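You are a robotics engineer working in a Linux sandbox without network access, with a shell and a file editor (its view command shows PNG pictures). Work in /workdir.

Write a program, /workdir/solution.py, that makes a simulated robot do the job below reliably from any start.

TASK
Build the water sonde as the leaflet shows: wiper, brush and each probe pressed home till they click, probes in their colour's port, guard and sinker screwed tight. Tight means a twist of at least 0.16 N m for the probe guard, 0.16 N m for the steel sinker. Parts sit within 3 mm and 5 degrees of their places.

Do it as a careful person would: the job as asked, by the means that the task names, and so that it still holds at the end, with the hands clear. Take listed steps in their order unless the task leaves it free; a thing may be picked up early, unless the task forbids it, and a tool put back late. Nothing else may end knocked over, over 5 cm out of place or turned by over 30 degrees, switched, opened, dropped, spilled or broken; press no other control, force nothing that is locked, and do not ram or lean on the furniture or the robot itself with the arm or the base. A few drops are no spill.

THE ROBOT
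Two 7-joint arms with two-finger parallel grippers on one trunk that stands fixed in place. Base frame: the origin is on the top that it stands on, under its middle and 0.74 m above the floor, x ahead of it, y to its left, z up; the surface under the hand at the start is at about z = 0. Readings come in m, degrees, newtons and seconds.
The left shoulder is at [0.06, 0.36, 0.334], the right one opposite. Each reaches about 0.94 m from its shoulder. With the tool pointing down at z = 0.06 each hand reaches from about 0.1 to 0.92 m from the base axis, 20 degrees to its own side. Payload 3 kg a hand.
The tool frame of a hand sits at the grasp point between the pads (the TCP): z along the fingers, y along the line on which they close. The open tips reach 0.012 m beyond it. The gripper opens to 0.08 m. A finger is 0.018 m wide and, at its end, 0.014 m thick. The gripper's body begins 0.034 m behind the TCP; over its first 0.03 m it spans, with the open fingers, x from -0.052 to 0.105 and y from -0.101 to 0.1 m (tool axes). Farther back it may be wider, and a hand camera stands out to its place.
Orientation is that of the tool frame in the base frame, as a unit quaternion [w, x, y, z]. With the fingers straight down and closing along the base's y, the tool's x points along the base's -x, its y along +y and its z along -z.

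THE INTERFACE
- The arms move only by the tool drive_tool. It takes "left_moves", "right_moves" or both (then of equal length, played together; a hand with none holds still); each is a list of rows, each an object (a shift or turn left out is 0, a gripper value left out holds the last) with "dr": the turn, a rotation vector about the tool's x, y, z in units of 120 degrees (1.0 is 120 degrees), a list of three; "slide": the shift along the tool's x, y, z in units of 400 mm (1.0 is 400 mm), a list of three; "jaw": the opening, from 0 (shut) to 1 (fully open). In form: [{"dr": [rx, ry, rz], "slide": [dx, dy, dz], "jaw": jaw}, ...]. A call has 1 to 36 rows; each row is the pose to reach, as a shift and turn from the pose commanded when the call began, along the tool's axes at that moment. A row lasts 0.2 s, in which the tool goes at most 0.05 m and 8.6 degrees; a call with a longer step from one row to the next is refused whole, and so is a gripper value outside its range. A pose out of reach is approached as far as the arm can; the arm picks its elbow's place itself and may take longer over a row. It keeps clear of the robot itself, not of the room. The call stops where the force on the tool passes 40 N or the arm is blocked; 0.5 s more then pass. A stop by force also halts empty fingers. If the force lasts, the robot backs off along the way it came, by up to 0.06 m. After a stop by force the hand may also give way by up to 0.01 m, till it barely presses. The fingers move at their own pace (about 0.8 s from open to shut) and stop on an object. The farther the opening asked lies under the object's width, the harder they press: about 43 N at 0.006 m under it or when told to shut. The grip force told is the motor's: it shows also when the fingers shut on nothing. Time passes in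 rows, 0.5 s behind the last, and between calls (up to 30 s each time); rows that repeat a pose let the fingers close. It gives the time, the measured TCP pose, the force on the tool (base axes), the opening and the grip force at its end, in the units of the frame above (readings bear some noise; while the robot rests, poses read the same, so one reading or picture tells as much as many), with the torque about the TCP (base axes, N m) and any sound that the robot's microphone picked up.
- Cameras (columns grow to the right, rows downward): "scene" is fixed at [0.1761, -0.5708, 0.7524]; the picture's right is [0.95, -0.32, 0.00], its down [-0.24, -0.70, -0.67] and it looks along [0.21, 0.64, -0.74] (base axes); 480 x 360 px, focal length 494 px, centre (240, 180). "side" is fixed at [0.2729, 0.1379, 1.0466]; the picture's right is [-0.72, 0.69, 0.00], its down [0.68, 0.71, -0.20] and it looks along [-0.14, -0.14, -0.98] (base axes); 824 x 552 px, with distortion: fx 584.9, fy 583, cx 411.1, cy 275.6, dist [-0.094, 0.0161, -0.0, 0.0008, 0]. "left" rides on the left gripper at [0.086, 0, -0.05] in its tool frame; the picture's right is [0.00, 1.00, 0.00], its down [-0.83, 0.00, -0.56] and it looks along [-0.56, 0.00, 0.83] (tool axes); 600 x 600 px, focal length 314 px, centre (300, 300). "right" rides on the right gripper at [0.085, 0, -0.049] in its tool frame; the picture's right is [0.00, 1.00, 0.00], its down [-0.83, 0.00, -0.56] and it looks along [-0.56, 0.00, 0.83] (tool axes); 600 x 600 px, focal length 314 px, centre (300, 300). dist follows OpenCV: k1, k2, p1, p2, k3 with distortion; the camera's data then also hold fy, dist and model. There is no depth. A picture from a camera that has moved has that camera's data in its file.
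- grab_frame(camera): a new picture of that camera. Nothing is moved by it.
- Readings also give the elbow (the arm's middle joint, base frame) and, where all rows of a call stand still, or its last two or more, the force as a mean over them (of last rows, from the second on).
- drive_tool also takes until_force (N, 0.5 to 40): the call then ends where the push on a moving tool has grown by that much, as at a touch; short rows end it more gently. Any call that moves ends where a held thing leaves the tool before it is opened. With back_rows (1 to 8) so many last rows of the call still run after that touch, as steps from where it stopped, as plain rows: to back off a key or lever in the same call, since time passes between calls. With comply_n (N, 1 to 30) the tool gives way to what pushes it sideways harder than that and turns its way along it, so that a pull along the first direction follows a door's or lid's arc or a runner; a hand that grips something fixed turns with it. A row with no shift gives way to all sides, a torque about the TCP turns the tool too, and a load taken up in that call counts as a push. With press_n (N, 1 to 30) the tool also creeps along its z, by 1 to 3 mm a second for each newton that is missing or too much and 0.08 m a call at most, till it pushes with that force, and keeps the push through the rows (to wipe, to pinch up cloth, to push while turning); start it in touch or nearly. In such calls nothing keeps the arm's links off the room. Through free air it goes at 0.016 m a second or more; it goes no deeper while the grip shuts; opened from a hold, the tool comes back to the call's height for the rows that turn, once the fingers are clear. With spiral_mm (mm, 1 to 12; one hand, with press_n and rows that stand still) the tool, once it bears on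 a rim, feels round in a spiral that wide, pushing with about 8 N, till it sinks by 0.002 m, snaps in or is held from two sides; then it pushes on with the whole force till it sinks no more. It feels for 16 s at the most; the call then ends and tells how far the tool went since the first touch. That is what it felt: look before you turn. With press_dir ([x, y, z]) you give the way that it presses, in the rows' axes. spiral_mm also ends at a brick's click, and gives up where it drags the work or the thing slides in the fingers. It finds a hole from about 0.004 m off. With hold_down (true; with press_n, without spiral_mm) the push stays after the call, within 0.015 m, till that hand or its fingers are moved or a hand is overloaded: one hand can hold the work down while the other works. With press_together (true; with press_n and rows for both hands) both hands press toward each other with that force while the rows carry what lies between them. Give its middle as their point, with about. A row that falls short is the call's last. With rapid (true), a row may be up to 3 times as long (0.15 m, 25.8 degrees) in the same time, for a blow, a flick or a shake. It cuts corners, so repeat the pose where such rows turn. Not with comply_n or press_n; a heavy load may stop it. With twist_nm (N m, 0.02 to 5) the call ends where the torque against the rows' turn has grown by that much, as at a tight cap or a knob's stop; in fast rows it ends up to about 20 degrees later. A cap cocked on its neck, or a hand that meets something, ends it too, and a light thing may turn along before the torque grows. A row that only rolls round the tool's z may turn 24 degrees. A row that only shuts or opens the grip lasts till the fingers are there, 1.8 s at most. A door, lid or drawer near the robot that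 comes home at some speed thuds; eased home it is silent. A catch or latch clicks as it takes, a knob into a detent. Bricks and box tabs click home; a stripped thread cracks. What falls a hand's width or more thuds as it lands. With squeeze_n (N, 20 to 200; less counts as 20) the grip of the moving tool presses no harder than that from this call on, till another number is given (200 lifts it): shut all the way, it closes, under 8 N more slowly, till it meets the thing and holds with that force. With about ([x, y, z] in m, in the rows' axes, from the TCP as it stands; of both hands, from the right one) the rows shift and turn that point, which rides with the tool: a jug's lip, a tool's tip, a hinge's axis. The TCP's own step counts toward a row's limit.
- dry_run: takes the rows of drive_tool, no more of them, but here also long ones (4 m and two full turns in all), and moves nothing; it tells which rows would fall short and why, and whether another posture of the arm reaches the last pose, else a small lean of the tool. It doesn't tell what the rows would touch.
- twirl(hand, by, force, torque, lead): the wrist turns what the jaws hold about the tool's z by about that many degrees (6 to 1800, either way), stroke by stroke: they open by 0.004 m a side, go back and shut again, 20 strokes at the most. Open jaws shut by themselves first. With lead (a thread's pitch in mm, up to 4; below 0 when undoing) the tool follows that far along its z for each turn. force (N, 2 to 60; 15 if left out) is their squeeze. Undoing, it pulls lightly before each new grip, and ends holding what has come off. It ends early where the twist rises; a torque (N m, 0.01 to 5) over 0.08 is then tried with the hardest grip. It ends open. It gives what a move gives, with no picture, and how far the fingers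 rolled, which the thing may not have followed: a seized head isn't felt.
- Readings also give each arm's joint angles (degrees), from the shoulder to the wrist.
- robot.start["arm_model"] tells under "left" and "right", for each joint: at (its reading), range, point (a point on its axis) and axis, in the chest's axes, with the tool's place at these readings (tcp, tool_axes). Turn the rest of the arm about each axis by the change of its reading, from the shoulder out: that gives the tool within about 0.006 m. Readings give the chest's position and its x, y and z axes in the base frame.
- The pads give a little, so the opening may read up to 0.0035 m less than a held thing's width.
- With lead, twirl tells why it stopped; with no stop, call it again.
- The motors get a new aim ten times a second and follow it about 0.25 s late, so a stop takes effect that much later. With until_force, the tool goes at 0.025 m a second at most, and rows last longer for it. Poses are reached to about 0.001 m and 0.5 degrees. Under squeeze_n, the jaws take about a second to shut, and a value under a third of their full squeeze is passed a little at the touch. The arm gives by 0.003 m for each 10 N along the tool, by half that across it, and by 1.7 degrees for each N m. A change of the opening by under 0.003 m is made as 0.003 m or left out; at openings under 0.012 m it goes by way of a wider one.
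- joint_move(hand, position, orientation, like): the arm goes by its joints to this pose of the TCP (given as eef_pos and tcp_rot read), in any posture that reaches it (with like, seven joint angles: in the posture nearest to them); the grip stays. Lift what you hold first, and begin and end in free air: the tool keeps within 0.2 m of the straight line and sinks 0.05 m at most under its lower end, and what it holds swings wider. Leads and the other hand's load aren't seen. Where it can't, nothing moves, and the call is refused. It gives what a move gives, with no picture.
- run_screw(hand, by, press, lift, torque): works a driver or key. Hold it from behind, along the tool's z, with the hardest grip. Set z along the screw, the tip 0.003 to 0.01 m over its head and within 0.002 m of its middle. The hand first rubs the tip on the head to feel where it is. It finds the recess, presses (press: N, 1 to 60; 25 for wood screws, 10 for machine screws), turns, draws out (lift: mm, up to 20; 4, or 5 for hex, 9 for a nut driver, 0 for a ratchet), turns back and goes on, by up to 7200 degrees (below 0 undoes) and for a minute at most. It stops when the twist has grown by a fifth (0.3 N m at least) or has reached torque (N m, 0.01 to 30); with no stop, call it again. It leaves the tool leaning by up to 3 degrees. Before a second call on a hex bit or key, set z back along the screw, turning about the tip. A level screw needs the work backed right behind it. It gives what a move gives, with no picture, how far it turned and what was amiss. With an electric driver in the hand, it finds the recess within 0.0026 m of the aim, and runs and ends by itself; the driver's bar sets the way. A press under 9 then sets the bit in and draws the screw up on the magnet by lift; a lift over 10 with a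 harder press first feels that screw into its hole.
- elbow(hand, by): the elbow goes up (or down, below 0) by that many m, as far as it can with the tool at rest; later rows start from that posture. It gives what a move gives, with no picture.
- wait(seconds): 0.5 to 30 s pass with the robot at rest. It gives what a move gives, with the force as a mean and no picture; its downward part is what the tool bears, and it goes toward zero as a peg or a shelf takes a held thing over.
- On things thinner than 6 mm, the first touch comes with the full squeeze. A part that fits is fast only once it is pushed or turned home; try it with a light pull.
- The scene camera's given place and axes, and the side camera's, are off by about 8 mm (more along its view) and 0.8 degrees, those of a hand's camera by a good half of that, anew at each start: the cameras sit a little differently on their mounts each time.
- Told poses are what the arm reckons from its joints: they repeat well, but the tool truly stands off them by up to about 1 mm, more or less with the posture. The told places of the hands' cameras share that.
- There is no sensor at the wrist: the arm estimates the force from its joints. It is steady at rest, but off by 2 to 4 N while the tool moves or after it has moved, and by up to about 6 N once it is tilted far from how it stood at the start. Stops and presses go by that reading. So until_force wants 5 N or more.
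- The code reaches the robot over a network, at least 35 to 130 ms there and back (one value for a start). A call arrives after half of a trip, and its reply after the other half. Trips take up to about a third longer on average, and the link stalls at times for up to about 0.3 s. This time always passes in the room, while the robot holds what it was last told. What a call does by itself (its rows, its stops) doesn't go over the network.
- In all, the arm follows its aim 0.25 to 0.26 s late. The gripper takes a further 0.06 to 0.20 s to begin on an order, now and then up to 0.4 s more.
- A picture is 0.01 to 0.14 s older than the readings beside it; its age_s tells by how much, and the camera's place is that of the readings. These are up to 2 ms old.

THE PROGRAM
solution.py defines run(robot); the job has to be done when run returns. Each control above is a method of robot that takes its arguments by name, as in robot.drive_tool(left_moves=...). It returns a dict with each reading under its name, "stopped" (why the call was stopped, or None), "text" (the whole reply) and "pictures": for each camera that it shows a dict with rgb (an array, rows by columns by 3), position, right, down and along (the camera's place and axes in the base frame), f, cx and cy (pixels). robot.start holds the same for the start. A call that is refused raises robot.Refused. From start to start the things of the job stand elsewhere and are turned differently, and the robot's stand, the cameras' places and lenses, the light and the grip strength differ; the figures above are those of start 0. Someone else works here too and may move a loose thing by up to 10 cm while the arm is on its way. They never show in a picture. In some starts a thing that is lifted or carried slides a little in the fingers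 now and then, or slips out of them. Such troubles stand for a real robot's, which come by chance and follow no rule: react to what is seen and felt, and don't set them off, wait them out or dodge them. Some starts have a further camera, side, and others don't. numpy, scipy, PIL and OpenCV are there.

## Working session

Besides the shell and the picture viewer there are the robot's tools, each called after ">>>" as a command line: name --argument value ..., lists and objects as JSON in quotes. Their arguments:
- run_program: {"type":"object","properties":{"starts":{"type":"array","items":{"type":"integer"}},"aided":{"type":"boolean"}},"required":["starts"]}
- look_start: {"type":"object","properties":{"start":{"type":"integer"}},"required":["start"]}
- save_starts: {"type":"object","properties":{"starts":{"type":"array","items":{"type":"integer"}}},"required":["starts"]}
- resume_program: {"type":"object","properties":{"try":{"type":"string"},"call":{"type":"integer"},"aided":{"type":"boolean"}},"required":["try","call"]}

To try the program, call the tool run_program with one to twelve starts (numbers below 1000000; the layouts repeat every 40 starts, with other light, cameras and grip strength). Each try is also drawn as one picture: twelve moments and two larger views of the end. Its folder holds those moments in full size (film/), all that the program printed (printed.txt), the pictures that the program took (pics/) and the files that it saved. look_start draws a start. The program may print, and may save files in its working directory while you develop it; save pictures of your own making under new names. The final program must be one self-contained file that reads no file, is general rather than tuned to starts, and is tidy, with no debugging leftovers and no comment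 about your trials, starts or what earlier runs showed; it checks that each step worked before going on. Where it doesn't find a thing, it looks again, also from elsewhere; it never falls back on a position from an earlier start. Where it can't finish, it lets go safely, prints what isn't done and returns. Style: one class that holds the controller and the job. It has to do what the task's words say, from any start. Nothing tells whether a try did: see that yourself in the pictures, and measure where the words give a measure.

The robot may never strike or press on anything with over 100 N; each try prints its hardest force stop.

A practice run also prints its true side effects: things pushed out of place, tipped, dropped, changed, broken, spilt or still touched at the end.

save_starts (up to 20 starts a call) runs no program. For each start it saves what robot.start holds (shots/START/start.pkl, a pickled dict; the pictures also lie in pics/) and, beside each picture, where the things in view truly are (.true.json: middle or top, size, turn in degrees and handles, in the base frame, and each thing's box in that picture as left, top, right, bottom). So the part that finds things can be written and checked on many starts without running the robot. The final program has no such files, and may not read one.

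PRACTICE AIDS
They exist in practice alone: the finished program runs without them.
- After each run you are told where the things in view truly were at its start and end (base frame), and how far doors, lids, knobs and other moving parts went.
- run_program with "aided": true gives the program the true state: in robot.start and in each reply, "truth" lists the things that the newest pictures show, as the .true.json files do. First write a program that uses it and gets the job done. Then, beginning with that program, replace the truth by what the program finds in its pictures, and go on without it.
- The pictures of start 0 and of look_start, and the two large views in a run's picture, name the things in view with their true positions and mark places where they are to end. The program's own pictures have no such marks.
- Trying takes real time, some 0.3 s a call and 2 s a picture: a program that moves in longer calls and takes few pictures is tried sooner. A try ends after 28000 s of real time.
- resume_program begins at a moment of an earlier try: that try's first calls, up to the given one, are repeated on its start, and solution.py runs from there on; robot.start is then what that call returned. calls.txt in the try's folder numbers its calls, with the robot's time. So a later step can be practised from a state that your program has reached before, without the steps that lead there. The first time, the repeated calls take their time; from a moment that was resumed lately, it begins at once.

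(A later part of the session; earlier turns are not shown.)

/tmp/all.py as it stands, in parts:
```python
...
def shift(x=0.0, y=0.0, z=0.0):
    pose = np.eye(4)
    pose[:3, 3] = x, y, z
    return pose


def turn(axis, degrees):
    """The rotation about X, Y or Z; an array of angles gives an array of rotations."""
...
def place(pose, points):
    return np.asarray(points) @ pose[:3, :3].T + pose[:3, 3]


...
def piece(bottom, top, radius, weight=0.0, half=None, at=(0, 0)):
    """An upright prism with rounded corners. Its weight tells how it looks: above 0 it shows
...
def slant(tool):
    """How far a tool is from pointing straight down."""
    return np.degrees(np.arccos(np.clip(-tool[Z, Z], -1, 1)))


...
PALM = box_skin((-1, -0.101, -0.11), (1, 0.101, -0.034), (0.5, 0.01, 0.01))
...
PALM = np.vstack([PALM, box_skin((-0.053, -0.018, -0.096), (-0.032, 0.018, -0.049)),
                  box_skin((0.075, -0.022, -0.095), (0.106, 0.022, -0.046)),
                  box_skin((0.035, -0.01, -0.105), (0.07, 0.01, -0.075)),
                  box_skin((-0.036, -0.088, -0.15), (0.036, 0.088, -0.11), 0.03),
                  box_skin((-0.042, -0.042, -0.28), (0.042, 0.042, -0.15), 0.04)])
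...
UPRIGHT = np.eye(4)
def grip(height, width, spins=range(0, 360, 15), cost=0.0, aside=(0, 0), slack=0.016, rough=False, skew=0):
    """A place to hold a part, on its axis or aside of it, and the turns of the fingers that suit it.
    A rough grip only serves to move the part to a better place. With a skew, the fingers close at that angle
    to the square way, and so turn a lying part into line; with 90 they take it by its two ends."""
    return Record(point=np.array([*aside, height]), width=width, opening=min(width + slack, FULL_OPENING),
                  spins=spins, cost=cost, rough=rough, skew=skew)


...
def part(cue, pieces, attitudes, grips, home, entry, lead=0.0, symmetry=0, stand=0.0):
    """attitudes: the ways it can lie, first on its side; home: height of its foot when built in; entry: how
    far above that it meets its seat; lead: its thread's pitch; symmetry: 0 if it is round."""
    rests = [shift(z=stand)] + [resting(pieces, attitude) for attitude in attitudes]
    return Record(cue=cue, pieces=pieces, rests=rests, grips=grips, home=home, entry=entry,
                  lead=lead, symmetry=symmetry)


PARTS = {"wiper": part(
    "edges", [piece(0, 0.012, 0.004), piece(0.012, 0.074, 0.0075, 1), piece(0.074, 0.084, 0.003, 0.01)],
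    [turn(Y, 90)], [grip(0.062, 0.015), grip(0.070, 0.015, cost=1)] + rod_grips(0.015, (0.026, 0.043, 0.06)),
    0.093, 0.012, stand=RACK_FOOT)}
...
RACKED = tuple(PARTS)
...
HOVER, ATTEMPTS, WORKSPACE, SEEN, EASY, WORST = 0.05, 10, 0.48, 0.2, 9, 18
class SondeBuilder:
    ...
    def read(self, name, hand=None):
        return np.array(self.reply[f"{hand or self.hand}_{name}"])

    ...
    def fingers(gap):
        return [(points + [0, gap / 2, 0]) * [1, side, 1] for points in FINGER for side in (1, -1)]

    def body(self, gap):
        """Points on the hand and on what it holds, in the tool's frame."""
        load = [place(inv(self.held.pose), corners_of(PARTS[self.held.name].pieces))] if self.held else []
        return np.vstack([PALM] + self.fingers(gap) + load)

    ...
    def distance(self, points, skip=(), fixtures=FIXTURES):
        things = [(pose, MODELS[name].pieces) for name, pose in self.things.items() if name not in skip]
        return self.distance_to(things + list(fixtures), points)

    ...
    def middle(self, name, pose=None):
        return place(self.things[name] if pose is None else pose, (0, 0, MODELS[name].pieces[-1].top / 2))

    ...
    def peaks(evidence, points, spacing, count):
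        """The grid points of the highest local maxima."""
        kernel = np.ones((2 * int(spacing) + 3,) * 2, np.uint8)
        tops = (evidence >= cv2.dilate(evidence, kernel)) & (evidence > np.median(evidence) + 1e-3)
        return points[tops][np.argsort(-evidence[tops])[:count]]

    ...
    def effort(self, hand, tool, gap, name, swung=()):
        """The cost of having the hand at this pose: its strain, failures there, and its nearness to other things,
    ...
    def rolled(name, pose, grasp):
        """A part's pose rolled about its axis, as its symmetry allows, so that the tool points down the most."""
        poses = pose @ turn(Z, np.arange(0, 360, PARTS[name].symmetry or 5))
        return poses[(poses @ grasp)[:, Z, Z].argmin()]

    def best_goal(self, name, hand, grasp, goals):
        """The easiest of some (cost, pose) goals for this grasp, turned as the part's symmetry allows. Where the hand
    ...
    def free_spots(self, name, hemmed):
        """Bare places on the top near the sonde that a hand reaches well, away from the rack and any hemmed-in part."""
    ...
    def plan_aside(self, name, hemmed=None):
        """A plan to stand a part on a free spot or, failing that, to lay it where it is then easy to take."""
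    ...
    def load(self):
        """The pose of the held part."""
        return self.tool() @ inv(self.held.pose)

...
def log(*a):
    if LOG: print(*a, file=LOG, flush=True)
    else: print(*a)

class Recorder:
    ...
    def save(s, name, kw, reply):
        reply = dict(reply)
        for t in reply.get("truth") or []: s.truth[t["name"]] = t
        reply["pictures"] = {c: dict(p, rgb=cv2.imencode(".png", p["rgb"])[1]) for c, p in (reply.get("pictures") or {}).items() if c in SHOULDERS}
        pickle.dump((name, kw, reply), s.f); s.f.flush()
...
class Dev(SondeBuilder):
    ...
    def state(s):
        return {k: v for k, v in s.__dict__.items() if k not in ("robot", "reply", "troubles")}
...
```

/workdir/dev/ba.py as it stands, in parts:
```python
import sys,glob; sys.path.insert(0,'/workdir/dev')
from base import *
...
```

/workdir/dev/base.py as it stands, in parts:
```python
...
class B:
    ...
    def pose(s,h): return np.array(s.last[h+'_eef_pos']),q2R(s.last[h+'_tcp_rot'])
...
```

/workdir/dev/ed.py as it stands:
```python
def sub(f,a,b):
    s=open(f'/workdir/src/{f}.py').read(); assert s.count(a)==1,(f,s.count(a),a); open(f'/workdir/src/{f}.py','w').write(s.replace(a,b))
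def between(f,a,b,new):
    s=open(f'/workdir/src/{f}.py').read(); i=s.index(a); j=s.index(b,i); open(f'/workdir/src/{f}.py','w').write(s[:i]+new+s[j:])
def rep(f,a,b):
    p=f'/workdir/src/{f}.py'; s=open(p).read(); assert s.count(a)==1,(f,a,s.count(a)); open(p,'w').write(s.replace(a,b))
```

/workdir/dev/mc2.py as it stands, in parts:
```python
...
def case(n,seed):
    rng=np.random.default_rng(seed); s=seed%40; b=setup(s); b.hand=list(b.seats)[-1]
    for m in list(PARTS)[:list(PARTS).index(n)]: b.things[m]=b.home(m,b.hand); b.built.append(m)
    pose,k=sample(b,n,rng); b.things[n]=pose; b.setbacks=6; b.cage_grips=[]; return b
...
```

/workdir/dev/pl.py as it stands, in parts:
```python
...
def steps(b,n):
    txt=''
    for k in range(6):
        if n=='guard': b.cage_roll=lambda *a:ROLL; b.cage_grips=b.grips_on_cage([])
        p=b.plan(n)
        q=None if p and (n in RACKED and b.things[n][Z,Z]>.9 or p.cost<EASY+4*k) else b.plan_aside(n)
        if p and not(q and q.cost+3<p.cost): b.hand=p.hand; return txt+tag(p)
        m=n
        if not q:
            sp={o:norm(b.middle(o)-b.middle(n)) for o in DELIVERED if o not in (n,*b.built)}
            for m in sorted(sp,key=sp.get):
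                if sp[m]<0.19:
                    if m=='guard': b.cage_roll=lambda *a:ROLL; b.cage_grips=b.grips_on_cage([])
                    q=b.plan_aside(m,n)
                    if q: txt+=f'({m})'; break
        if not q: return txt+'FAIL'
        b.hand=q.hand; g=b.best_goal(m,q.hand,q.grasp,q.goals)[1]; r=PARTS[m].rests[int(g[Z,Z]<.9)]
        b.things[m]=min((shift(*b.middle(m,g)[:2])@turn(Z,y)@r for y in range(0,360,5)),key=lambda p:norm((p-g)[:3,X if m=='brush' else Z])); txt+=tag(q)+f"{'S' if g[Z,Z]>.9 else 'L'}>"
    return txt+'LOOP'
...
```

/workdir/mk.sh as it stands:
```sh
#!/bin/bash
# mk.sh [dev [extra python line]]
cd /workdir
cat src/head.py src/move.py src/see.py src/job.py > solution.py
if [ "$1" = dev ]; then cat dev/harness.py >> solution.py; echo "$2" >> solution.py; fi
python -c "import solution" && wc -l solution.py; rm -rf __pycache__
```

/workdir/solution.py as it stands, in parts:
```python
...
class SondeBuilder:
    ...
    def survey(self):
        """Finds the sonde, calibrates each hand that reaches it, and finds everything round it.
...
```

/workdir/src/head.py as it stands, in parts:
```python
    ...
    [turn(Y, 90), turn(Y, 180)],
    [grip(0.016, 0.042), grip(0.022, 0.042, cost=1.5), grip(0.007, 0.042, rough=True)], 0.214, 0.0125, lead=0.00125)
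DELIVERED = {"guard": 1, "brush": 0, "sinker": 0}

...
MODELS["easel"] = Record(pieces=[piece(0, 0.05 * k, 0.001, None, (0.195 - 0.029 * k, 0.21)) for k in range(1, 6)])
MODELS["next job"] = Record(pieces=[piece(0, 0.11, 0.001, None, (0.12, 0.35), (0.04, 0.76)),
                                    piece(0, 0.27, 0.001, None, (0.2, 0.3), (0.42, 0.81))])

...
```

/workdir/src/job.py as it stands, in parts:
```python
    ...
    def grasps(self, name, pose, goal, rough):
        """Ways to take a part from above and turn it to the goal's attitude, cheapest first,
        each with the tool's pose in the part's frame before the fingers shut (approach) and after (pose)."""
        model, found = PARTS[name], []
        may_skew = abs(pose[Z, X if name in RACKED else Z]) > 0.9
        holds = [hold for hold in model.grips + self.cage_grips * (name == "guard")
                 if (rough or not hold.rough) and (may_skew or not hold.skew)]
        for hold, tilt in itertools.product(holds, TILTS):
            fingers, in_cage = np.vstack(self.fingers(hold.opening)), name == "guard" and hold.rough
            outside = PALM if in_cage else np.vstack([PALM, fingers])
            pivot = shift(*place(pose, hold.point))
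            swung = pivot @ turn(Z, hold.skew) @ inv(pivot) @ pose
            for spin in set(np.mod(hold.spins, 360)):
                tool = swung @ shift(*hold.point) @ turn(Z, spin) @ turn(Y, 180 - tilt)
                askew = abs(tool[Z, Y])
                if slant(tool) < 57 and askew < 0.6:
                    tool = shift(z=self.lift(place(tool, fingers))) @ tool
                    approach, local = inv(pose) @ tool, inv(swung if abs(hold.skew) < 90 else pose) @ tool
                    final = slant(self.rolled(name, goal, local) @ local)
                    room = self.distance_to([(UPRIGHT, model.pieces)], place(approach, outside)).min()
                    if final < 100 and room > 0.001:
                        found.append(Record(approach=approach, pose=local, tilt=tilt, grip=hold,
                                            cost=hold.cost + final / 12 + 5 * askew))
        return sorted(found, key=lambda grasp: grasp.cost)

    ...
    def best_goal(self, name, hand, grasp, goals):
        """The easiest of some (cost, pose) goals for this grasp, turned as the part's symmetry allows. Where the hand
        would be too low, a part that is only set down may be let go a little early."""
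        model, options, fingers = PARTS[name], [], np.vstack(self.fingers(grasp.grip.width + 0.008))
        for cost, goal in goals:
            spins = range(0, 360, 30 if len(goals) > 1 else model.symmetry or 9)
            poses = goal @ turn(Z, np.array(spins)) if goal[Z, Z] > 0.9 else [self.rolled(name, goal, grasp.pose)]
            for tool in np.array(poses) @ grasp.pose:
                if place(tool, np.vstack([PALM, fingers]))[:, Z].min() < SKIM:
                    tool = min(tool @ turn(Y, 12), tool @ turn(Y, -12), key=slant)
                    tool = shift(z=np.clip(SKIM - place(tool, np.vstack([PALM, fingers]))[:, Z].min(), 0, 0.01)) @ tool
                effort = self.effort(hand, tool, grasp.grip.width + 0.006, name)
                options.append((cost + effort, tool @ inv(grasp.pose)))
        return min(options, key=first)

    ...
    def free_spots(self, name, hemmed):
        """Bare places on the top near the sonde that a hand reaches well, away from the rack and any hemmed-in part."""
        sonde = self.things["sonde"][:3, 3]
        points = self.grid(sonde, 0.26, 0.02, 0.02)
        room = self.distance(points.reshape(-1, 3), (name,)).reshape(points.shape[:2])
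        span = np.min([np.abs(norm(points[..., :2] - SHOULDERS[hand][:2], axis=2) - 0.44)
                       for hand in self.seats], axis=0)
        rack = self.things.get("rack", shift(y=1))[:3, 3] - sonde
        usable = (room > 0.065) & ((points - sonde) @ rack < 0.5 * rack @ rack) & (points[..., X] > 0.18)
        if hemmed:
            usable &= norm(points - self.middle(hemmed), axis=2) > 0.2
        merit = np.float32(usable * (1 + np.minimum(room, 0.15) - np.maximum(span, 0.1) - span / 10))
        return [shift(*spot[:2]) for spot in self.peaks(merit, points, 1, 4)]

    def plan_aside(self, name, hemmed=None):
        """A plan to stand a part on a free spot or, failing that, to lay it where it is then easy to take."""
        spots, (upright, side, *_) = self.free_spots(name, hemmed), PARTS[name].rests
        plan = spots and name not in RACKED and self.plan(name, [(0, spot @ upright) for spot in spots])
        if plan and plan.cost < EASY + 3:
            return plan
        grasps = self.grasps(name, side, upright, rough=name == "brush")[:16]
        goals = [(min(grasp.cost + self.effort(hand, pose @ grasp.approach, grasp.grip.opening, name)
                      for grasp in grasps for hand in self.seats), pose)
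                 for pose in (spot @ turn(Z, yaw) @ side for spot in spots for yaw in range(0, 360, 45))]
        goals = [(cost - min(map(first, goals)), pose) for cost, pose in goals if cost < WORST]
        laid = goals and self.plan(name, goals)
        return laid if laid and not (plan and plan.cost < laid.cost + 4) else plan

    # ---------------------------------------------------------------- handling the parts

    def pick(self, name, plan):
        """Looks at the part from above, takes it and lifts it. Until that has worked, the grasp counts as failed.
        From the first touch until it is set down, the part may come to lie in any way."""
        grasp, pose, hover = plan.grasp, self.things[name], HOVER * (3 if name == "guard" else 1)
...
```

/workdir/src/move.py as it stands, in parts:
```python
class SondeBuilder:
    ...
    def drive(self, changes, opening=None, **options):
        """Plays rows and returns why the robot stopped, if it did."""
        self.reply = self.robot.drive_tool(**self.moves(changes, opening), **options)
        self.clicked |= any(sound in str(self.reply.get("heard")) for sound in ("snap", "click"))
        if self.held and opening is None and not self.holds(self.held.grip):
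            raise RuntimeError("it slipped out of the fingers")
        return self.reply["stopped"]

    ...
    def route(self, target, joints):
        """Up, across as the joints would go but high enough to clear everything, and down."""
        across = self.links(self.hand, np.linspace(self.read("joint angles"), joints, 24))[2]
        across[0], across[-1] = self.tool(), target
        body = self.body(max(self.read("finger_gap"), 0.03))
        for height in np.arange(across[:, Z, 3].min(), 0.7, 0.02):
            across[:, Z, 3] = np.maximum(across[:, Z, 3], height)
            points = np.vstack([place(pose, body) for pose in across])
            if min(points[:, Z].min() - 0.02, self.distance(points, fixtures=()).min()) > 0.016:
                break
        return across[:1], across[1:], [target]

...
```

```bash
cd /workdir; python - <<'EOF'
from PIL import Image
import glob
fs=sorted(glob.glob('runs/064_start406/pics/6[2-4]*_right.png'))[-6:]
print(fs)
im=Image.new('RGB',(1500,1000))
for i,f in enumerate(fs): im.paste(Image.open(f).rotate(180).resize((500,500)),(i%3*500,i//3*500))
im.save('/tmp/m.png')
EOF
grep -n grab runs/064_start406/calls.txt | awk '{printf "%s:%s ", $1,$2}' | cut -d' ' -f30-80 | sed 's/[0-9]*:\([0-9]*\):/\1@/g'; sed -n 385,440p runs/064_start406/calls.txt | tr '\n' ';' | sed 's/drive_tool/d/g'
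```

```text
['runs/064_start406/pics/623_right.png', 'runs/064_start406/pics/628_right.png', 'runs/064_start406/pics/633_right.png', 'runs/064_start406/pics/637_right.png', 'runs/064_start406/pics/640_right.png', 'runs/064_start406/pics/645_right.png']
196@347.8 199@355.1 202@357.6 205@364.0 218@393.6 221@396.2 225@406.5 232@420.9 237@431.3 244@454.3 262@485.0 265@487.6 268@493.1 284@522.2 287@524.8 294@539.1 302@552.3 357@630.5 360@632.1 365@659.8 374@673.8 377@675.4 381@687.2 386@698.1 392@711.5 397@724.1 400@725.7 405@739.9 409@748.6 413@760.9 416@762.9 420@775.3 424@784.1 428@795.6 431@797.6 434@806.2 438@815.4 442@822.1 445@831.2 448@833.2 451@843.8 455@853.0 459@859.8 462@870.0 465@872.6 468@882.4 471@886.2 475@897.1 478@899.6 481@908.3 484@912.1
385 698.0 s d;386 698.1 s grab_frame;387 701.0 s d;388 704.4 s joint_move;389 704.9 s dry_run;390 709.9 s d;391 711.4 s d;392 711.5 s grab_frame;393 719.5 s d;394 722.6 s joint_move;395 722.8 s dry_run;396 724.0 s d;397 724.1 s grab_frame;398 724.4 s dry_run;399 725.6 s d;400 725.7 s grab_frame;401 733.0 s d;402 737.2 s joint_move;403 737.4 s dry_run;404 739.8 s d;405 739.9 s grab_frame;406 740.5 s dry_run;407 745.5 s d;408 748.5 s d;409 748.6 s grab_frame;410 757.7 s d;411 757.9 s dry_run;412 760.7 s d;413 760.9 s grab_frame;414 761.1 s dry_run;415 762.8 s d;416 762.9 s grab_frame;417 768.8 s dry_run;418 773.8 s d;419 775.2 s d;420 775.3 s grab_frame;421 775.9 s dry_run;422 780.9 s d;423 784.0 s d;424 784.1 s grab_frame;425 792.4 s d;426 792.6 s dry_run;427 795.5 s d;428 795.6 s grab_frame;429 795.9 s dry_run;430 797.5 s d;431 797.6 s grab_frame;432 803.7 s dry_run;433 806.1 s d;434 806.2 s grab_frame;435 806.8 s dry_run;436 811.8 s d;437 815.3 s d;438 815.4 s grab_frame;439 816.0 s dry_run;440 821.0 s d;
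```

View /tmp/m.png

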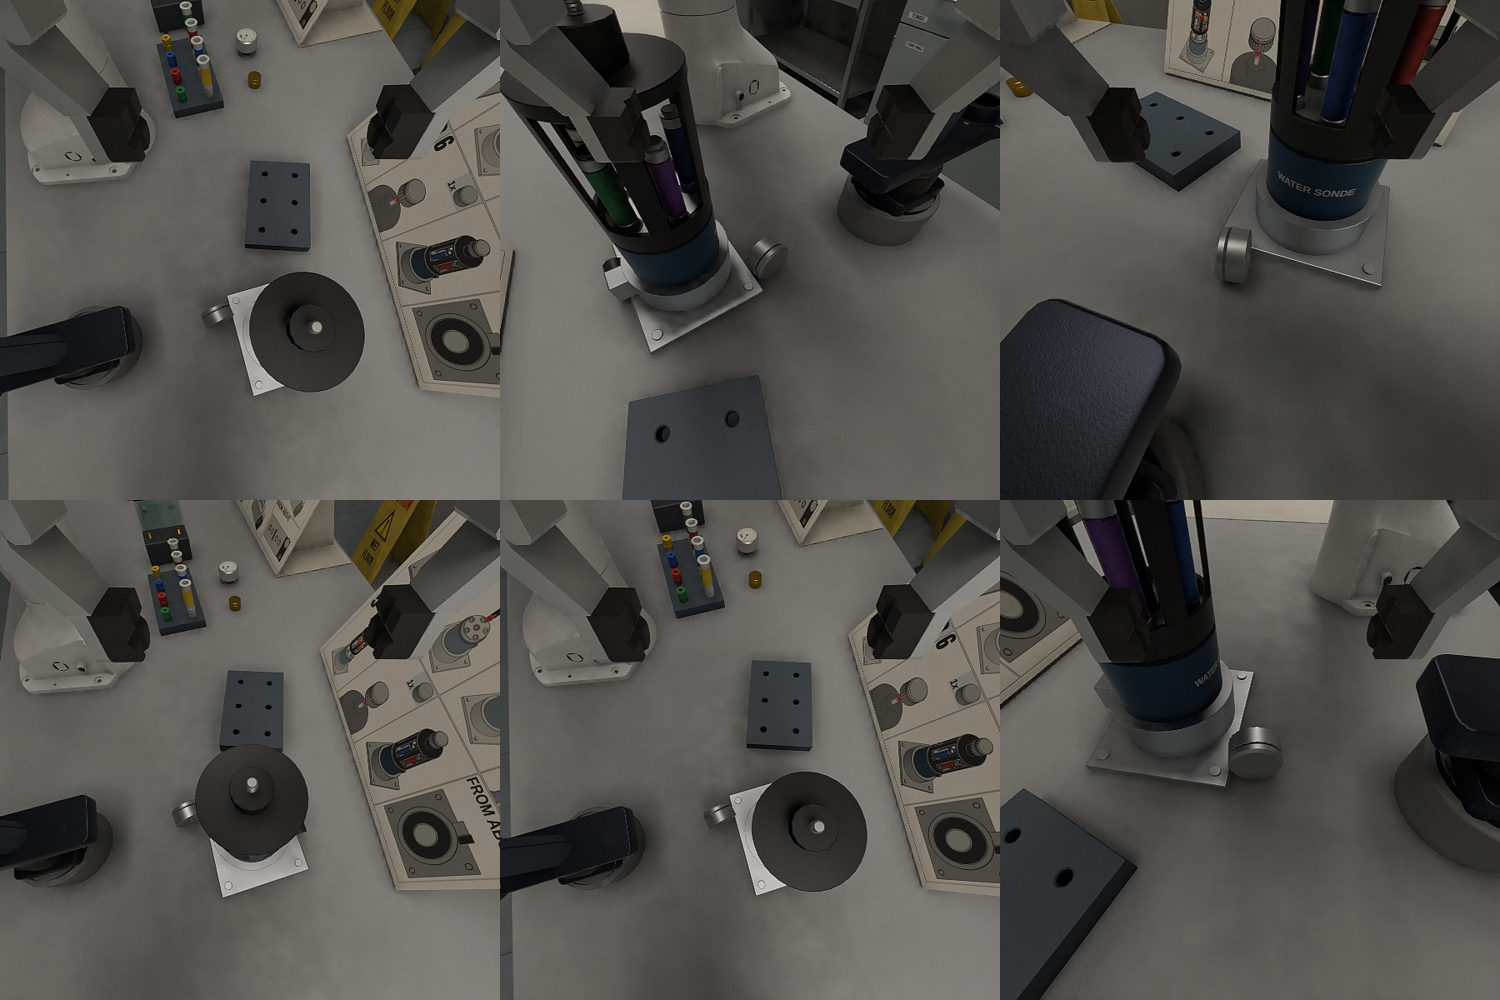

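```bash
cd /workdir; cat > /tmp/e2.py <<'EOF'
import sys; sys.path.insert(0,'/workdir/dev')
from ed import *
rep('head','''    [grip(0.016, 0.042), grip(0.022, 0.042, cost=1.5), grip(0.007, 0.042, rough=True)], 0.214, 0.0125, lead=0.00125)''',
'''    [grip(0.016, 0.042), grip(0.022, 0.042, cost=1.5), grip(0.007, 0.042, rough=True)]
    + [grip(0.011, 0.022, (0, 180), 2, rough=True, skew=skew) for skew in (90, -90)], 0.214, 0.0125, lead=0.00125)''')
rep('head','''MODELS["next job"] = Record(pieces=[piece(0, 0.11, 0.001, None, (0.12, 0.35), (0.04, 0.76)),
                                    piece(0, 0.27, 0.001, None, (0.2, 0.3), (0.42, 0.81))])''',
'''MODELS["next job"] = Record(pieces=[piece(0, 0.11, 0.001, None, (0.065, 0.35), (-0.015, 0.76)),
                                    piece(0, 0.045, 0.001, None, (0.12, 0.35), (0.04, 0.78))]
                            + [piece(0, 0.055 * k, 0.001, None, (0.23 - 0.03 * k, 0.3), (0.42, 0.82))
                               for k in range(1, 6)])''')
rep('job','''        may_skew = abs(pose[Z, X if name in RACKED else Z]) > 0.9''','''        may_skew = abs(pose[Z, Z if name == "brush" else X]) > 0.9''')
rep('job','''        """Bare places on the top near the sonde that a hand reaches well, away from the rack and any hemmed-in part."""''',
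'''        """Bare places on the top near the sonde that a hand reaches well, away from the rack and any hemmed-in part.
        Each comes with a cost for the detour that the part would make by way of it."""''')
rep('job','''        return [shift(*spot[:2]) for spot in self.peaks(merit, points, 1, 4)]''',
'''        spots = self.peaks(merit, points, 1, 5) * (1, 1, 0)
        ways = norm(spots - sonde, axis=1) + norm(spots - self.middle(name) * (1, 1, 0), axis=1)
        return [(8 * (way - ways.min()), shift(*spot)) for way, spot in zip(ways, spots)]''')
between('job','''    def plan_aside(self''','''    # ---------------------------------------------------------------- handling the parts''','''    def plan_aside(self, name, hemmed=None):
        """A plan to stand a part on a free spot or, failing that, to lay it where it is then easy to take.
        As a last resort it is moved there the other way up."""
        spots, (upright, side, *others) = self.free_spots(name, hemmed), PARTS[name].rests
        plan = spots and name not in RACKED and self.plan(name, [(cost, spot @ upright) for cost, spot in spots])
        if plan and plan.cost < EASY + 3:
            return plan
        grasps = self.grasps(name, side, upright, rough=name == "brush")[:16]
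        goals = [(cost, spot @ turn(Z, yaw) @ side) for cost, spot in spots for yaw in range(0, 360, 45)]
        goals = [(cost + min(grasp.cost + self.effort(hand, pose @ grasp.approach, grasp.grip.opening, name)
                             for grasp in grasps for hand in self.seats), pose) for cost, pose in goals]
        goals = [(cost - min(map(first, goals)), pose) for cost, pose in goals if cost < WORST]
        laid = goals and self.plan(name, goals)
        if laid and not (plan and plan.cost < laid.cost + 4):
            return laid
        goals = [(cost, spot @ rest) for cost, spot in spots for rest in others if self.things[name][Z, Z] < -0.9]
        return plan or goals and self.plan(name, goals)

''')
rep('job','''            poses = goal @ turn(Z, np.array(spins)) if goal[Z, Z] > 0.9 else [self.rolled(name, goal, grasp.pose)]''',
'''            poses = goal @ turn(Z, np.array(spins)) if abs(goal[Z, Z]) > 0.9 else [self.rolled(name, goal, grasp.pose)]''')
rep('move','''        body = self.body(max(self.read("finger_gap"), 0.03))
''','''        body = self.body(max(self.read("finger_gap"), 0.03))
        across[:, Z, 3] += [max(0.04 - place(pose, body)[:, Z].min(), 0) for pose in across]
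''')
EOF
/tmp/py /tmp/e2.py; awk 'length>120' src/*.py; sed -n '/def between/,$p' dev/ed.py
python - <<'EOF'
import json,glob
import numpy as np
S={}
for f in sorted(glob.glob('/workdir/shots/*/pics/*.true.json')):
    s=f.split('/')[3]
    d=json.load(open(f)); d=d if isinstance(d,list) else d.get('things',d)
    for t in d: S.setdefault(s,[]).append(t)
seen=set()
for s,T in S.items():
    k=[t for t in T if t['name']=='bleed knob']
    if not k: continue
    o=np.array(k[0]['centre'])-(0.10,0.46,0.01)
    for t in T:
        r=np.array(t['centre'])-o
        if r[1]>0.38:
            key=(t['name'],tuple(r.round(2)))
            if key not in seen: seen.add(key); print(t['name'],r.round(3),t.get('size'),t.get('yaw'))
EOF
```

```text
def between(f,a,b,new):
    s=open(f'/workdir/src/{f}.py').read(); i=s.index(a); j=s.index(b,i); open(f'/workdir/src/{f}.py','w').write(s[:i]+new+s[j:])
def rep(f,a,b):
    p=f'/workdir/src/{f}.py'; s=open(p).read(); assert s.count(a)==1,(f,a,s.count(a)); open(p,'w').write(s.replace(a,b))
bleed knob [0.1  0.46 0.01] [0.026, 0.026, 0.019] -90.0
vacuum gauge [0.11  0.55  0.017] [0.044, 0.044, 0.033] -90.0
cartridge block [-0.02   0.51   0.009] [0.18, 0.095, 0.018] -90.0
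extraction cartridge [0.005 0.441 0.047] [0.021, 0.021, 0.075] -90.0
extraction cartridge [0.005 0.487 0.047] [0.021, 0.021, 0.075] -90.0
flow valve [-0.045  0.441  0.025] [0.017, 0.017, 0.031] -90.0
extraction cartridge [0.005 0.533 0.047] [0.021, 0.021, 0.075] -90.0
leaflet [0.314 0.74  0.133] [0.42, 0.193, 0.265] -90.0
extraction cartridge [0.005 0.579 0.047] [0.021, 0.021, 0.075] -90.0
```

```bash
cd /workdir; cat > /tmp/e3.py <<'EOF'
import sys; sys.path.insert(0,'/workdir/dev')
from ed import *
between('head','MODELS["next job"]','\nSURVEY =','''MODELS["next job"] = Record(pieces=[piece(0, 0.11, 0.001, None, (0.12, 0.35), (0.04, 0.76))] + [
    piece(0, 0.055 * k, 0.001, None, (0.228 - 0.03 * k, 0.3), (0.41, 0.82)) for k in range(1, 6)])
''')
EOF
/tmp/py /tmp/e3.py; sed -i "s/r=PARTS\[m\].rests\[int(g\[Z,Z\]<.9)\]/r=min(PARTS[m].rests,key=lambda r:abs(r[Z,Z]-g[Z,Z]))/; s/{'S' if g\[Z,Z\]>.9 else 'L'}>/{'S' if g[Z,Z]>.9 else 'U' if g[Z,Z]<-.9 else 'L'}>/" dev/pl.py
export OMP_NUM_THREADS=1 OPENBLAS_NUM_THREADS=1; (/tmp/py /workdir/dev/carry.py $(seq 0 39) > /tmp/c1.txt 2>&1 &  /tmp/py /workdir/dev/mc.py sinker 2 4 29 33 34 44 52 > /tmp/s2.txt 2>&1; wait); cat /tmp/c1.txt /tmp/s2.txt
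```

```text
0 sonde [0.29 0.  ]  | r35:5 from [ 0.35 -0.14] to [ 0.37 -0.22] S path 0.13 high 0.05 SWING
1 sonde [0.29 0.  ]  | r35:7 from [ 0.45 -0.24] to [ 0.49 -0.26] S path 0.24 high 0.05 SWING
2 sonde [ 0.29 -0.1 ]  | rx55:11 from [ 0.45 -0.05] to [0.37 0.08] S path 0.32 high 0.05 SWING
3 sonde [0.29 0.  ]  | r45:5 from [ 0.31 -0.12] to [ 0.35 -0.16] S path 0.10 high 0.06 
4 sonde [0.29 0.  ]  | l35~:8 from [ 0.18 -0.17] to [ 0.19 -0.18] S path 0.07 high 0.05 
5 sonde [0.29 0.  ]  | l80:10 from [ 0.24 -0.18] to [ 0.19 -0.18] S path 0.15 high 0.05 SWING
6 sonde [ 0.24 -0.04]  | r45~:9 from [ 0.22 -0.33] to [ 0.32 -0.18] S path 0.19 high 0.07 
7 sonde [ 0.29 -0.1 ]  | l67~:11 from [ 0.41 -0.39] to [ 0.39 -0.36] S path 0.04 high 0.05 SWING
8 sonde [0.29 0.  ]  | lx-92:6 from [ 0.14 -0.01] to [ 0.19 -0.18] L path 0.19 high 0.07  | l35:5 from [ 0.19 -0.18] to [ 0.19 -0.18] S path 0.06 high 0.05 
9 sonde [ 0.29 -0.55]  | r35:6 from [ 0.4  -0.69] to [ 0.43 -0.61] S path 0.11 high 0.05 
10 sonde [0.29 0.1 ]  | r67:7 from [ 0.32 -0.12] to [ 0.37 -0.16] S path 0.13 high 0.05 SWING
11 sonde [0.29 0.  ]  | rx-45:8 from [ 0.22 -0.18] to [ 0.19 -0.18] S path 0.15 high 0.11 
12 sonde [0.29 0.1 ]  | r55:6 from [ 0.37 -0.19] to [ 0.35 -0.12] S path 0.10 high 0.05 
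13 sonde [0.29 0.  ]  | lx92:6 from [ 0.17 -0.22] to [ 0.19 -0.18] L path 0.04 high 0.05  | l35:5 from [ 0.19 -0.18] to [ 0.19 -0.18] S path 0.06 high 0.05 
14 sonde [ 0.29 -0.55]  | r35:4 from [ 0.23 -0.67] to [ 0.21 -0.77] S path 0.11 high 0.05 
15 sonde [0.29 0.  ]  | r-55~:8 from [ 0.24 -0.19] to [ 0.33 -0.16] S path 0.17 high 0.21 
16 sonde [0.29 0.  ]  | r35:4 from [ 0.32 -0.17] to [ 0.37 -0.22] S path 0.10 high 0.05 
17 sonde [0.29 0.  ]  | l80:9 from [ 0.22 -0.14] to [ 0.19 -0.18] S path 0.13 high 0.16 SWING
18 sonde [0.29 0.  ]  | l80:9 from [ 0.25 -0.14] to [ 0.19 -0.18] S path 0.15 high 0.22 SWING
19 sonde [0.29 0.  ]  | lx92:6 from [ 0.14 -0.09] to [ 0.19 -0.18] L path 0.10 high 0.05 SWING | l35:5 from [ 0.19 -0.18] to [ 0.19 -0.18] S path 0.06 high 0.05 
20 sonde [ 0.29 -0.1 ]  | rx80:11 from [ 0.57 -0.34] to [ 0.51 -0.36] S path 0.11 high 0.05 
21 sonde [0.29 0.  ]  | rx45:9 from [ 0.44 -0.07] to [ 0.35 -0.16] S path 0.23 high 0.16 SWING
22 sonde [0.29 0.  ]  | r35:5 from [ 0.39 -0.12] to [ 0.37 -0.22] S path 0.14 high 0.05 
23 sonde [ 0.24 -0.04]  | rx-45:11 from [ 0.11 -0.17] to [ 0.2  -0.18] S path 0.18 high 0.17 
24 sonde [0.29 0.  ]  | rx-92:5 from [0.19 0.1 ] to [0.19 0.14] L path 0.04 high 0.05  | r45:6 from [0.19 0.14] to [0.19 0.14] S path 0.07 high 0.06 
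25 sonde [ 0.29 -0.1 ]  | l67~:11 from [ 0.18 -0.12] to [ 0.19 -0.22] S path 0.11 high 0.21 
26 sonde [0.29 0.  ]  | l35:6 from [ 0.19 -0.02] to [ 0.23 -0.14] S path 0.14 high 0.25 
27 sonde [0.29 0.  ]  | r35:5 from [ 0.43 -0.19] to [ 0.39 -0.2 ] S path 0.07 high 0.06 
28 sonde [0.29 0.  ]  | l45:7 from [ 0.38 -0.12] to [ 0.25 -0.16] S path 0.17 high 0.05 SWING
29 sonde [ 0.29 -0.1 ]  | lx92:6 from [ 0.3  -0.35] to [ 0.35 -0.24] L path 0.13 high 0.05  | r35:6 from [ 0.35 -0.24] to [ 0.35 -0.24] S path 0.14 high 0.09 SWING
30 sonde [0.29 0.  ]  | l67:8 from [0.4  0.15] to [0.41 0.14] S path 0.12 high 0.07 
31 sonde [0.29 0.  ]  | l80~:11 from [ 0.34 -0.35] to [ 0.25 -0.14] S path 0.27 high 0.05 
32 sonde [0.29 0.  ]  | l35~:8 from [0.41 0.01] to [ 0.43 -0.04] S path 0.13 high 0.25 SWING
33 sonde [ 0.29 -0.1 ]  | lx-92:7 from [ 0.27 -0.24] to [ 0.43 -0.28] L path 0.17 high 0.05  | r35:5 from [ 0.43 -0.28] to [ 0.43 -0.28] S path 0.03 high 0.06 
34 sonde [0.29 0.  ]  | r45:6 from [0.41 0.1 ] to [0.41 0.14] S path 0.15 high 0.05 SWING
35 sonde [0.29 0.  ]  | lx92:7 from [ 0.1  -0.18] to [ 0.19 -0.18] L path 0.13 high 0.05 SWING | l35:5 from [ 0.19 -0.18] to [ 0.19 -0.18] S path 0.06 high 0.05 
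36 sonde [0.29 0.  ]  | r35:4 from [ 0.33 -0.17] to [ 0.39 -0.26] S path 0.13 high 0.05 
37 sonde [0.29 0.  ]  | lx-92:6 from [ 0.2  -0.12] to [ 0.19 -0.16] L path 0.04 high 0.05  | l35:5 from [ 0.19 -0.16] to [ 0.19 -0.16] S path 0.08 high 0.05 
38 sonde [0.29 0.1 ]  | rx-35:8 from [ 0.4  -0.04] to [ 0.39 -0.16] S path 0.14 high 0.05 
39 sonde [0.29 0.  ]  | r35:4 from [ 0.26 -0.18] to [ 0.37 -0.2 ] S path 0.13 high 0.05 
sinker 2 rest 1 at [ 0.17 -0.38] rel [-0.12 -0.28] yaw -98 gap 0.014 FAIL 7s
sinker 4 rest 2 at [0.38 0.04] rel [0.09 0.04] yaw 136 gap 0.011 FAIL 8s
sinker 29 rest 1 at [ 0.07 -0.03] rel [-0.22  0.07] yaw -138 gap 0.001 rx[-90]-140:16L>r35:4S>r:3 15s
sinker 33 rest 2 at [ 0.39 -0.09] rel [0.1  0.01] yaw 18 gap 0.012 FAIL 8s
sinker 34 rest 1 at [0.5  0.04] rel [0.21 0.04] yaw -76 gap 0.018 FAIL 6s
sinker 44 rest 1 at [ 0.4  -0.16] rel [ 0.11 -0.16] yaw -51 gap 0.001 lx[90]110:13L>r35:5S>r-12:3 15s
sinker 52 rest 1 at [ 0.14 -0.31] rel [-0.15 -0.41] yaw 171 gap 0.001 FAIL 6s
```

```bash
cd /workdir; for r in 053 054 056 060 062 064; do n=$(ls -d runs/${r}_* | wc -l); echo "== $r ($n)"; for d in runs/${r}_*; do grep -q "is built" $d/printed.txt || { echo $d; cut -c1-110 $d/printed.txt | uniq -c | tail -7; }; done; done; echo; cat runs/0{53,54,56,60,62,64}_*/printed.txt | grep slipped | awk '{print $4}' | sort | uniq -c; python - <<'EOF'
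import glob,re
from collections import Counter
C=Counter()
for f in glob.glob('/workdir/runs/06[02]*/log.txt'):
    step=None
    for l in open(f):
        if l.startswith('====='): step=l.split()[1]
        m=re.search(r' JM .* g(\S+) ',l)
        if m and step and float(m[1])<0.0435:
            g=float(m[1]); 
            if min(abs(g-w) for w in (0.014,0.0125,0.0315,0.042))<0.002: C[step,round(g,3)]+=1
print(C)
EOF
```

```text
== 053 (12)
runs/053_start286
     10 Trouble with the guard: there is no way to take it
      1 Stopped (guard: there is no way to take it). Not built in: guard, sinker
      1 time 415.9
== 054 (12)
runs/054_start326
     10 Trouble with the sinker: there is no way to take it
      1 Stopped (sinker: there is no way to take it). Not built in: sinker
      1 time 685.1
== 056 (12)
runs/056_start343
      1 Trouble with the guard: a pose is out of reach
      1 Trouble with the guard: it slipped out of the fingers
      2 Trouble with the guard: the hand met something on its way down
      2 Trouble with the guard: the fingers missed it
      1 Trouble with the guard: it is not where it was
      3 Trouble with the guard: the fingers missed it
      1 Stopped (guard: the fingers missed it). Not built in: guard, sinker
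runs/056_start347
      1 Trouble with the guard: the fingers missed it
      2 Trouble with the guard: it slipped out of the fingers
      1 Trouble with the sinker: it slipped out of the fingers
      6 Trouble with the sinker: it is not found
      1 Trouble with the sinker: the fingers missed it
      2 Trouble with the sinker: it is not found
      1 Stopped (sinker: it is not found). Not built in: sinker
== 060 (12)
runs/060_start360
      2 Trouble with the guard: it slipped out of the fingers
      8 Trouble with the guard: it is not found
      1 Stopped (guard: it is not found). Not built in: guard, sinker
      1 time 1324.1
== 062 (12)
runs/062_start383
      1 Trouble with the brush: a pose is out of reach
      1 Trouble with the guard: a pose is out of reach
      1 Trouble with the guard: it slipped out of the fingers
      8 Trouble with the guard: it is not found
      1 Stopped (guard: it is not found). Not built in: guard, sinker
      1 time 997.7
== 064 (12)
runs/064_start406
      1 Trouble with the brush: it is not where it was
      1 Trouble with the guard: it slipped out of the fingers
      1 Trouble with the sinker: it slipped out of the fingers
      9 Trouble with the sinker: there is no way to take it
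      1 Stopped (sinker: there is no way to take it). Not built in: sinker
runs/064_start413
      1 Trouble with the guard: it slipped out of the fingers
      9 Trouble with the guard: there is no way to take it
      1 Stopped (guard: there is no way to take it). Not built in: guard, sinker

      8 blue
      3 green
     20 guard:
      2 purple
      2 red
     15 sinker:
      2 wiper:
      2 yellow
Counter({('guard', 0.031): 8, ('yellow', 0.014): 4, ('red', 0.014): 2, ('guard', 0.032): 1, ('guard', 0.014): 1, ('wiper', 0.015): 1, ('wiper', 0.014): 1, ('sinker', 0.042): 1, ('sinker', 0.041): 1})
```

```bash
cd /workdir; cat > /tmp/d34.py <<'EOF'
from mc2 import *
for seed in (34,2):
    b=case('sinker',seed); n='sinker'; pose=b.things[n]
    sp=b.free_spots(n,None); print([(round(c,1),p[:2,3].round(2)) for c,p in sp])
    for g in b.grasps(n,pose,sp[0][1]@PARTS[n].rests[1],True):
        if g.grip.skew:
            t=pose@g.approach
            print(g.grip.skew,g.tilt,'cost %.1f slant %.0f'%(g.cost,slant(t)),[round(b.effort(h,t,g.grip.opening,n),1) for h in b.seats], 'room %.4f'%b.distance(place(t,np.vstack([PALM]+b.fingers(g.grip.opening))),(n,)).min())
EOF
/tmp/py /tmp/d34.py | grep -v "inf), np.float64(inf)\|\[inf, inf\]"; cat runs/056_start347/printed.txt | head -3;  cat runs/054_start326/log.txt | grep -E "^note sinker" | tail -2
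```

```text
[(np.float64(1.7), array([ 0.37, -0.22])), (np.float64(2.2), array([ 0.19, -0.18])), (np.float64(0.0), array([0.41, 0.14]))]
[(np.float64(2.0), array([0.37, 0.08])), (np.float64(0.0), array([ 0.39, -0.28])), (np.float64(0.4), array([ 0.39, -0.36])), (np.float64(0.5), array([ 0.43, -0.12])), (np.float64(4.4), array([0.53, 0.16]))]
Trouble with the guard: it slipped out of the fingers
Trouble with the guard: the fingers missed it
Trouble with the guard: it slipped out of the fingers
note sinker [ 0.1356 -0.0276  0.    ] err[0.6 -2.6 0.0] yaw 0.0 true 33.0 tilt 0
note sinker [ 0.1353 -0.0273  0.    ] err[0.3 -2.3 0.0] yaw 0.0 true 33.0 tilt 0
```

```bash
cd /workdir; cat > /tmp/e4.py <<'EOF'
import sys; sys.path.insert(0,'/workdir/dev')
from ed import *
rep('head','''    + [grip(0.011, 0.022, (0, 180), 2, rough=True, skew=skew) for skew in (90, -90)], 0.214, 0.0125, lead=0.00125)''',
'''    + [grip(0.011, 0.022, (0, 180), 2 + 100 * abs(y), (-0.008, y), rough=True, skew=skew)
       for y in (0, 0.009, -0.009) for skew in (90, -90)],
    0.214, 0.0125, lead=0.00125)''')
EOF
/tmp/py /tmp/e4.py; export OMP_NUM_THREADS=1 OPENBLAS_NUM_THREADS=1; /tmp/py /workdir/dev/mc.py sinker 2 29 34 44; cat > /tmp/sv.py <<'EOF'
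def SCRIPT(b):
    b.survey(); pickle.dump(b.state(), open("state_survey.pkl", "wb"))
EOF
./mk.sh dev; cat /tmp/sv.py >> solution.py; sed -n 352,376p runs/064_start406/calls.txt | tr '\n' ';' | sed 's/drive_tool/d/g'
```

```text
sinker 2 rest 1 at [ 0.17 -0.38] rel [-0.12 -0.28] yaw -98 gap 0.014 FAIL 9s
sinker 29 rest 1 at [ 0.07 -0.03] rel [-0.22  0.07] yaw -138 gap 0.001 lx[90]-55:11L>lx[90]-92:6L>lx[90]-92:6L>lx[90]-92:6L>lx[90]-92:6L>lx[90]-92:6L>LOOP 70s
sinker 34 rest 1 at [0.5  0.04] rel [0.21 0.04] yaw -76 gap 0.018 rx[90]92:13L>rx35:6S>r-12:3 22s
sinker 44 rest 1 at [ 0.4  -0.16] rel [ 0.11 -0.16] yaw -51 gap 0.001 lx[90]110:12L>r35:5S>r-12:3 18s
1648 solution.py
352 622.4 s d;353 623.6 s d;354 623.8 s dry_run;355 629.2 s d;356 630.4 s d;357 630.5 s grab_frame;358 630.8 s dry_run;359 632.0 s d;360 632.1 s grab_frame;361 652.6 s d;362 654.9 s joint_move;363 655.9 s dry_run;364 659.7 s d;365 659.8 s grab_frame;366 661.5 s d;367 663.7 s d;368 665.4 s d;369 666.6 s d;370 668.0 s d;371 669.2 s d;372 669.8 s dry_run;373 673.6 s d;374 673.8 s grab_frame;375 674.0 s dry_run;376 675.2 s d;
```

>>> run_program --starts '[406,413]' --aided true

```text
start 406: the program ran to its end; ended at 70 s after 52 calls; force stops 0; side effects: none; picture: runs/065_start406/film.png
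truly, at the start (base frame, m): wiper motor middle [0.259, 0.1, 0.052], turned -110.0 degrees; acidity probe middle [0.323, 0.13, 0.047], turned -110.0 degrees; conductivity probe middle [0.293, 0.194, 0.047], turned -110.0 degrees; oxygen probe middle [0.306, 0.083, 0.047], turned -110.0 degrees; turbidity probe middle [0.276, 0.147, 0.047], turned -110.0 degrees; nitrate probe middle [0.34, 0.177, 0.047], turned -110.0 degrees; wiper brush middle [0.323, -0.185, 0.008], turned 162.0 degrees; probe guard middle [0.223, -0.332, 0.043], turned -3.0 degrees; steel sinker middle [0.135, -0.025, 0.011], turned 33.0 degrees; leaflet middle [0.527, 0.017, 0.133], turned -99.0 degrees; bleed knob middle [0.34, 0.41, 0.01], turned -90.0 degrees
truly, at the end (base frame, m): wiper motor middle [0.259, 0.1, 0.052], turned -110.0 degrees; acidity probe middle [0.323, 0.13, 0.047], turned -110.0 degrees; conductivity probe middle [0.293, 0.194, 0.047], turned -110.0 degrees; oxygen probe middle [0.306, 0.083, 0.047], turned -110.0 degrees; turbidity probe middle [0.276, 0.147, 0.047], turned -110.0 degrees; nitrate probe middle [0.34, 0.177, 0.047], turned -110.0 degrees; wiper brush middle [0.323, -0.185, 0.008], turned 162.0 degrees; probe guard middle [0.223, -0.332, 0.043], turned -3.0 degrees; steel sinker middle [0.135, -0.025, 0.011], turned 33.0 degrees; probe block middle [0.3, 0.138, 0.011], turned -110.0 degrees; leaflet middle [0.527, 0.017, 0.133], turned -99.0 degrees; leaflet middle [0.554, 0.69, 0.133], turned -90.0 degrees
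time 70.3

start 413: the program ran to its end; ended at 75 s after 55 calls; force stops 0; side effects: none; picture: runs/065_start413/film.png
truly, at the start (base frame, m): wiper motor middle [0.151, 0.118, 0.052], turned -118.0 degrees; acidity probe middle [0.219, 0.138, 0.047], turned -118.0 degrees; conductivity probe middle [0.198, 0.206, 0.047], turned -118.0 degrees; oxygen probe middle [0.195, 0.094, 0.047], turned -118.0 degrees; turbidity probe middle [0.175, 0.162, 0.047], turned -118.0 degrees; nitrate probe middle [0.242, 0.182, 0.047], turned -118.0 degrees; wiper brush middle [0.372, -0.103, 0.008], turned 94.0 degrees; probe guard middle [0.171, -0.215, 0.043], turned -23.0 degrees; steel sinker middle [0.198, -0.026, 0.011], turned 47.0 degrees; leaflet middle [0.556, -0.123, 0.133], turned -105.0 degrees; bleed knob middle [0.39, 0.46, 0.01], turned -90.0 degrees; extraction cartridge middle [0.295, 0.441, 0.047], turned -90.0 degrees; extraction cartridge middle [0.295, 0.487, 0.047], turned -90.0 degrees; vacuum gauge middle [0.4, 0.55, 0.017], turned -90.0 degrees; extraction cartridge middle [0.295, 0.533, 0.047], turned -90.0 degrees; flow valve middle [0.245, 0.441, 0.025], turned -90.0 degrees
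truly, at the end (base frame, m): wiper motor middle [0.151, 0.118, 0.052], turned -118.0 degrees; acidity probe middle [0.219, 0.138, 0.047], turned -118.0 degrees; conductivity probe middle [0.198, 0.206, 0.047], turned -118.0 degrees; oxygen probe middle [0.195, 0.094, 0.047], turned -118.0 degrees; turbidity probe middle [0.175, 0.162, 0.047], turned -118.0 degrees; nitrate probe middle [0.242, 0.182, 0.047], turned -118.0 degrees; wiper brush middle [0.372, -0.103, 0.008], turned 94.0 degrees; probe guard middle [0.171, -0.215, 0.043], turned -23.0 degrees; steel sinker middle [0.198, -0.026, 0.011], turned 47.0 degrees; probe block middle [0.197, 0.15, 0.011], turned -118.0 degrees; leaflet middle [0.556, -0.123, 0.133], turned -105.0 degrees; leaflet middle [0.604, 0.74, 0.133], turned -90.0 degrees
time 74.9
```

```bash
cd /workdir; cat > /tmp/d29.py <<'EOF'
from mc2 import *
b=case('sinker',29); n='sinker'
for k in range(3):
    sp=b.free_spots(n,None); print([(round(float(c),1),p[:2,3].round(2)) for c,p in sp])
    p=b.plan(n,[(c,s@PARTS[n].rests[0]) for c,s in sp]); print(' upright',p and tag(p))
    q=b.plan_aside(n); b.hand=q.hand; g=b.best_goal(n,q.hand,q.grasp,q.goals)[1]
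    print(tag(q),b.middle(n,g).round(3),'axis',g[:3,Z].round(2),'x',g[:3,X].round(2))
    r=PARTS[n].rests[1]
    b.things[n]=min((shift(*b.middle(n,g)[:2])@turn(Z,y)@r for y in range(0,360,5)),key=lambda p:norm((p-g)[:3,Z]))
    print([(g.tilt,round(g.cost,1)) for g in b.grasps(n,PARTS[n].rests[1],UPRIGHT,False)[:16]])
EOF
/tmp/py /tmp/d29.py
```

```text
[(3.8, array([ 0.49, -0.36])), (4.1, array([ 0.51, -0.36])), (1.0, array([ 0.35, -0.24])), (0.0, array([ 0.19, -0.22]))]
 upright None
lx[90]-55:11 [ 0.19  -0.22   0.021] axis [ 0.71 -0.71  0.  ] x [ 0.41  0.41 -0.82]
[(35, np.float64(2.9)), (-35, np.float64(2.9)), (-45, np.float64(3.7)), (45, np.float64(3.8)), (35, np.float64(4.2)), (35, np.float64(4.2)), (-35, np.float64(4.2)), (-35, np.float64(4.2)), (35, np.float64(4.4)), (-35, np.float64(4.4)), (-55, np.float64(4.6)), (55, np.float64(4.6)), (-45, np.float64(5.0)), (45, np.float64(5.0)), (-45, np.float64(5.0)), (45, np.float64(5.0))]
[(4.0, array([ 0.49, -0.36])), (4.3, array([ 0.51, -0.36])), (1.3, array([ 0.35, -0.24])), (0.0, array([ 0.19, -0.22]))]
 upright l45~:12
lx[90]-92:6 [ 0.19  -0.22   0.021] axis [ 0.71 -0.71  0.  ] x [ 0. -0. -1.]
[(35, np.float64(2.9)), (-35, np.float64(2.9)), (-45, np.float64(3.7)), (45, np.float64(3.8)), (35, np.float64(4.2)), (35, np.float64(4.2)), (-35, np.float64(4.2)), (-35, np.float64(4.2)), (35, np.float64(4.4)), (-35, np.float64(4.4)), (-55, np.float64(4.6)), (55, np.float64(4.6)), (-45, np.float64(5.0)), (45, np.float64(5.0)), (-45, np.float64(5.0)), (45, np.float64(5.0))]
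[(4.0, array([ 0.49, -0.36])), (4.3, array([ 0.51, -0.36])), (1.3, array([ 0.35, -0.24])), (0.0, array([ 0.19, -0.22]))]
 upright l45~:12
lx[90]-92:6 [ 0.19  -0.22   0.021] axis [ 0.71 -0.71  0.  ] x [ 0. -0. -1.]
[(35, np.float64(2.9)), (-35, np.float64(2.9)), (-45, np.float64(3.7)), (45, np.float64(3.8)), (35, np.float64(4.2)), (35, np.float64(4.2)), (-35, np.float64(4.2)), (-35, np.float64(4.2)), (35, np.float64(4.4)), (-35, np.float64(4.4)), (-55, np.float64(4.6)), (55, np.float64(4.6)), (-45, np.float64(5.0)), (45, np.float64(5.0)), (-45, np.float64(5.0)), (45, np.float64(5.0))]
```

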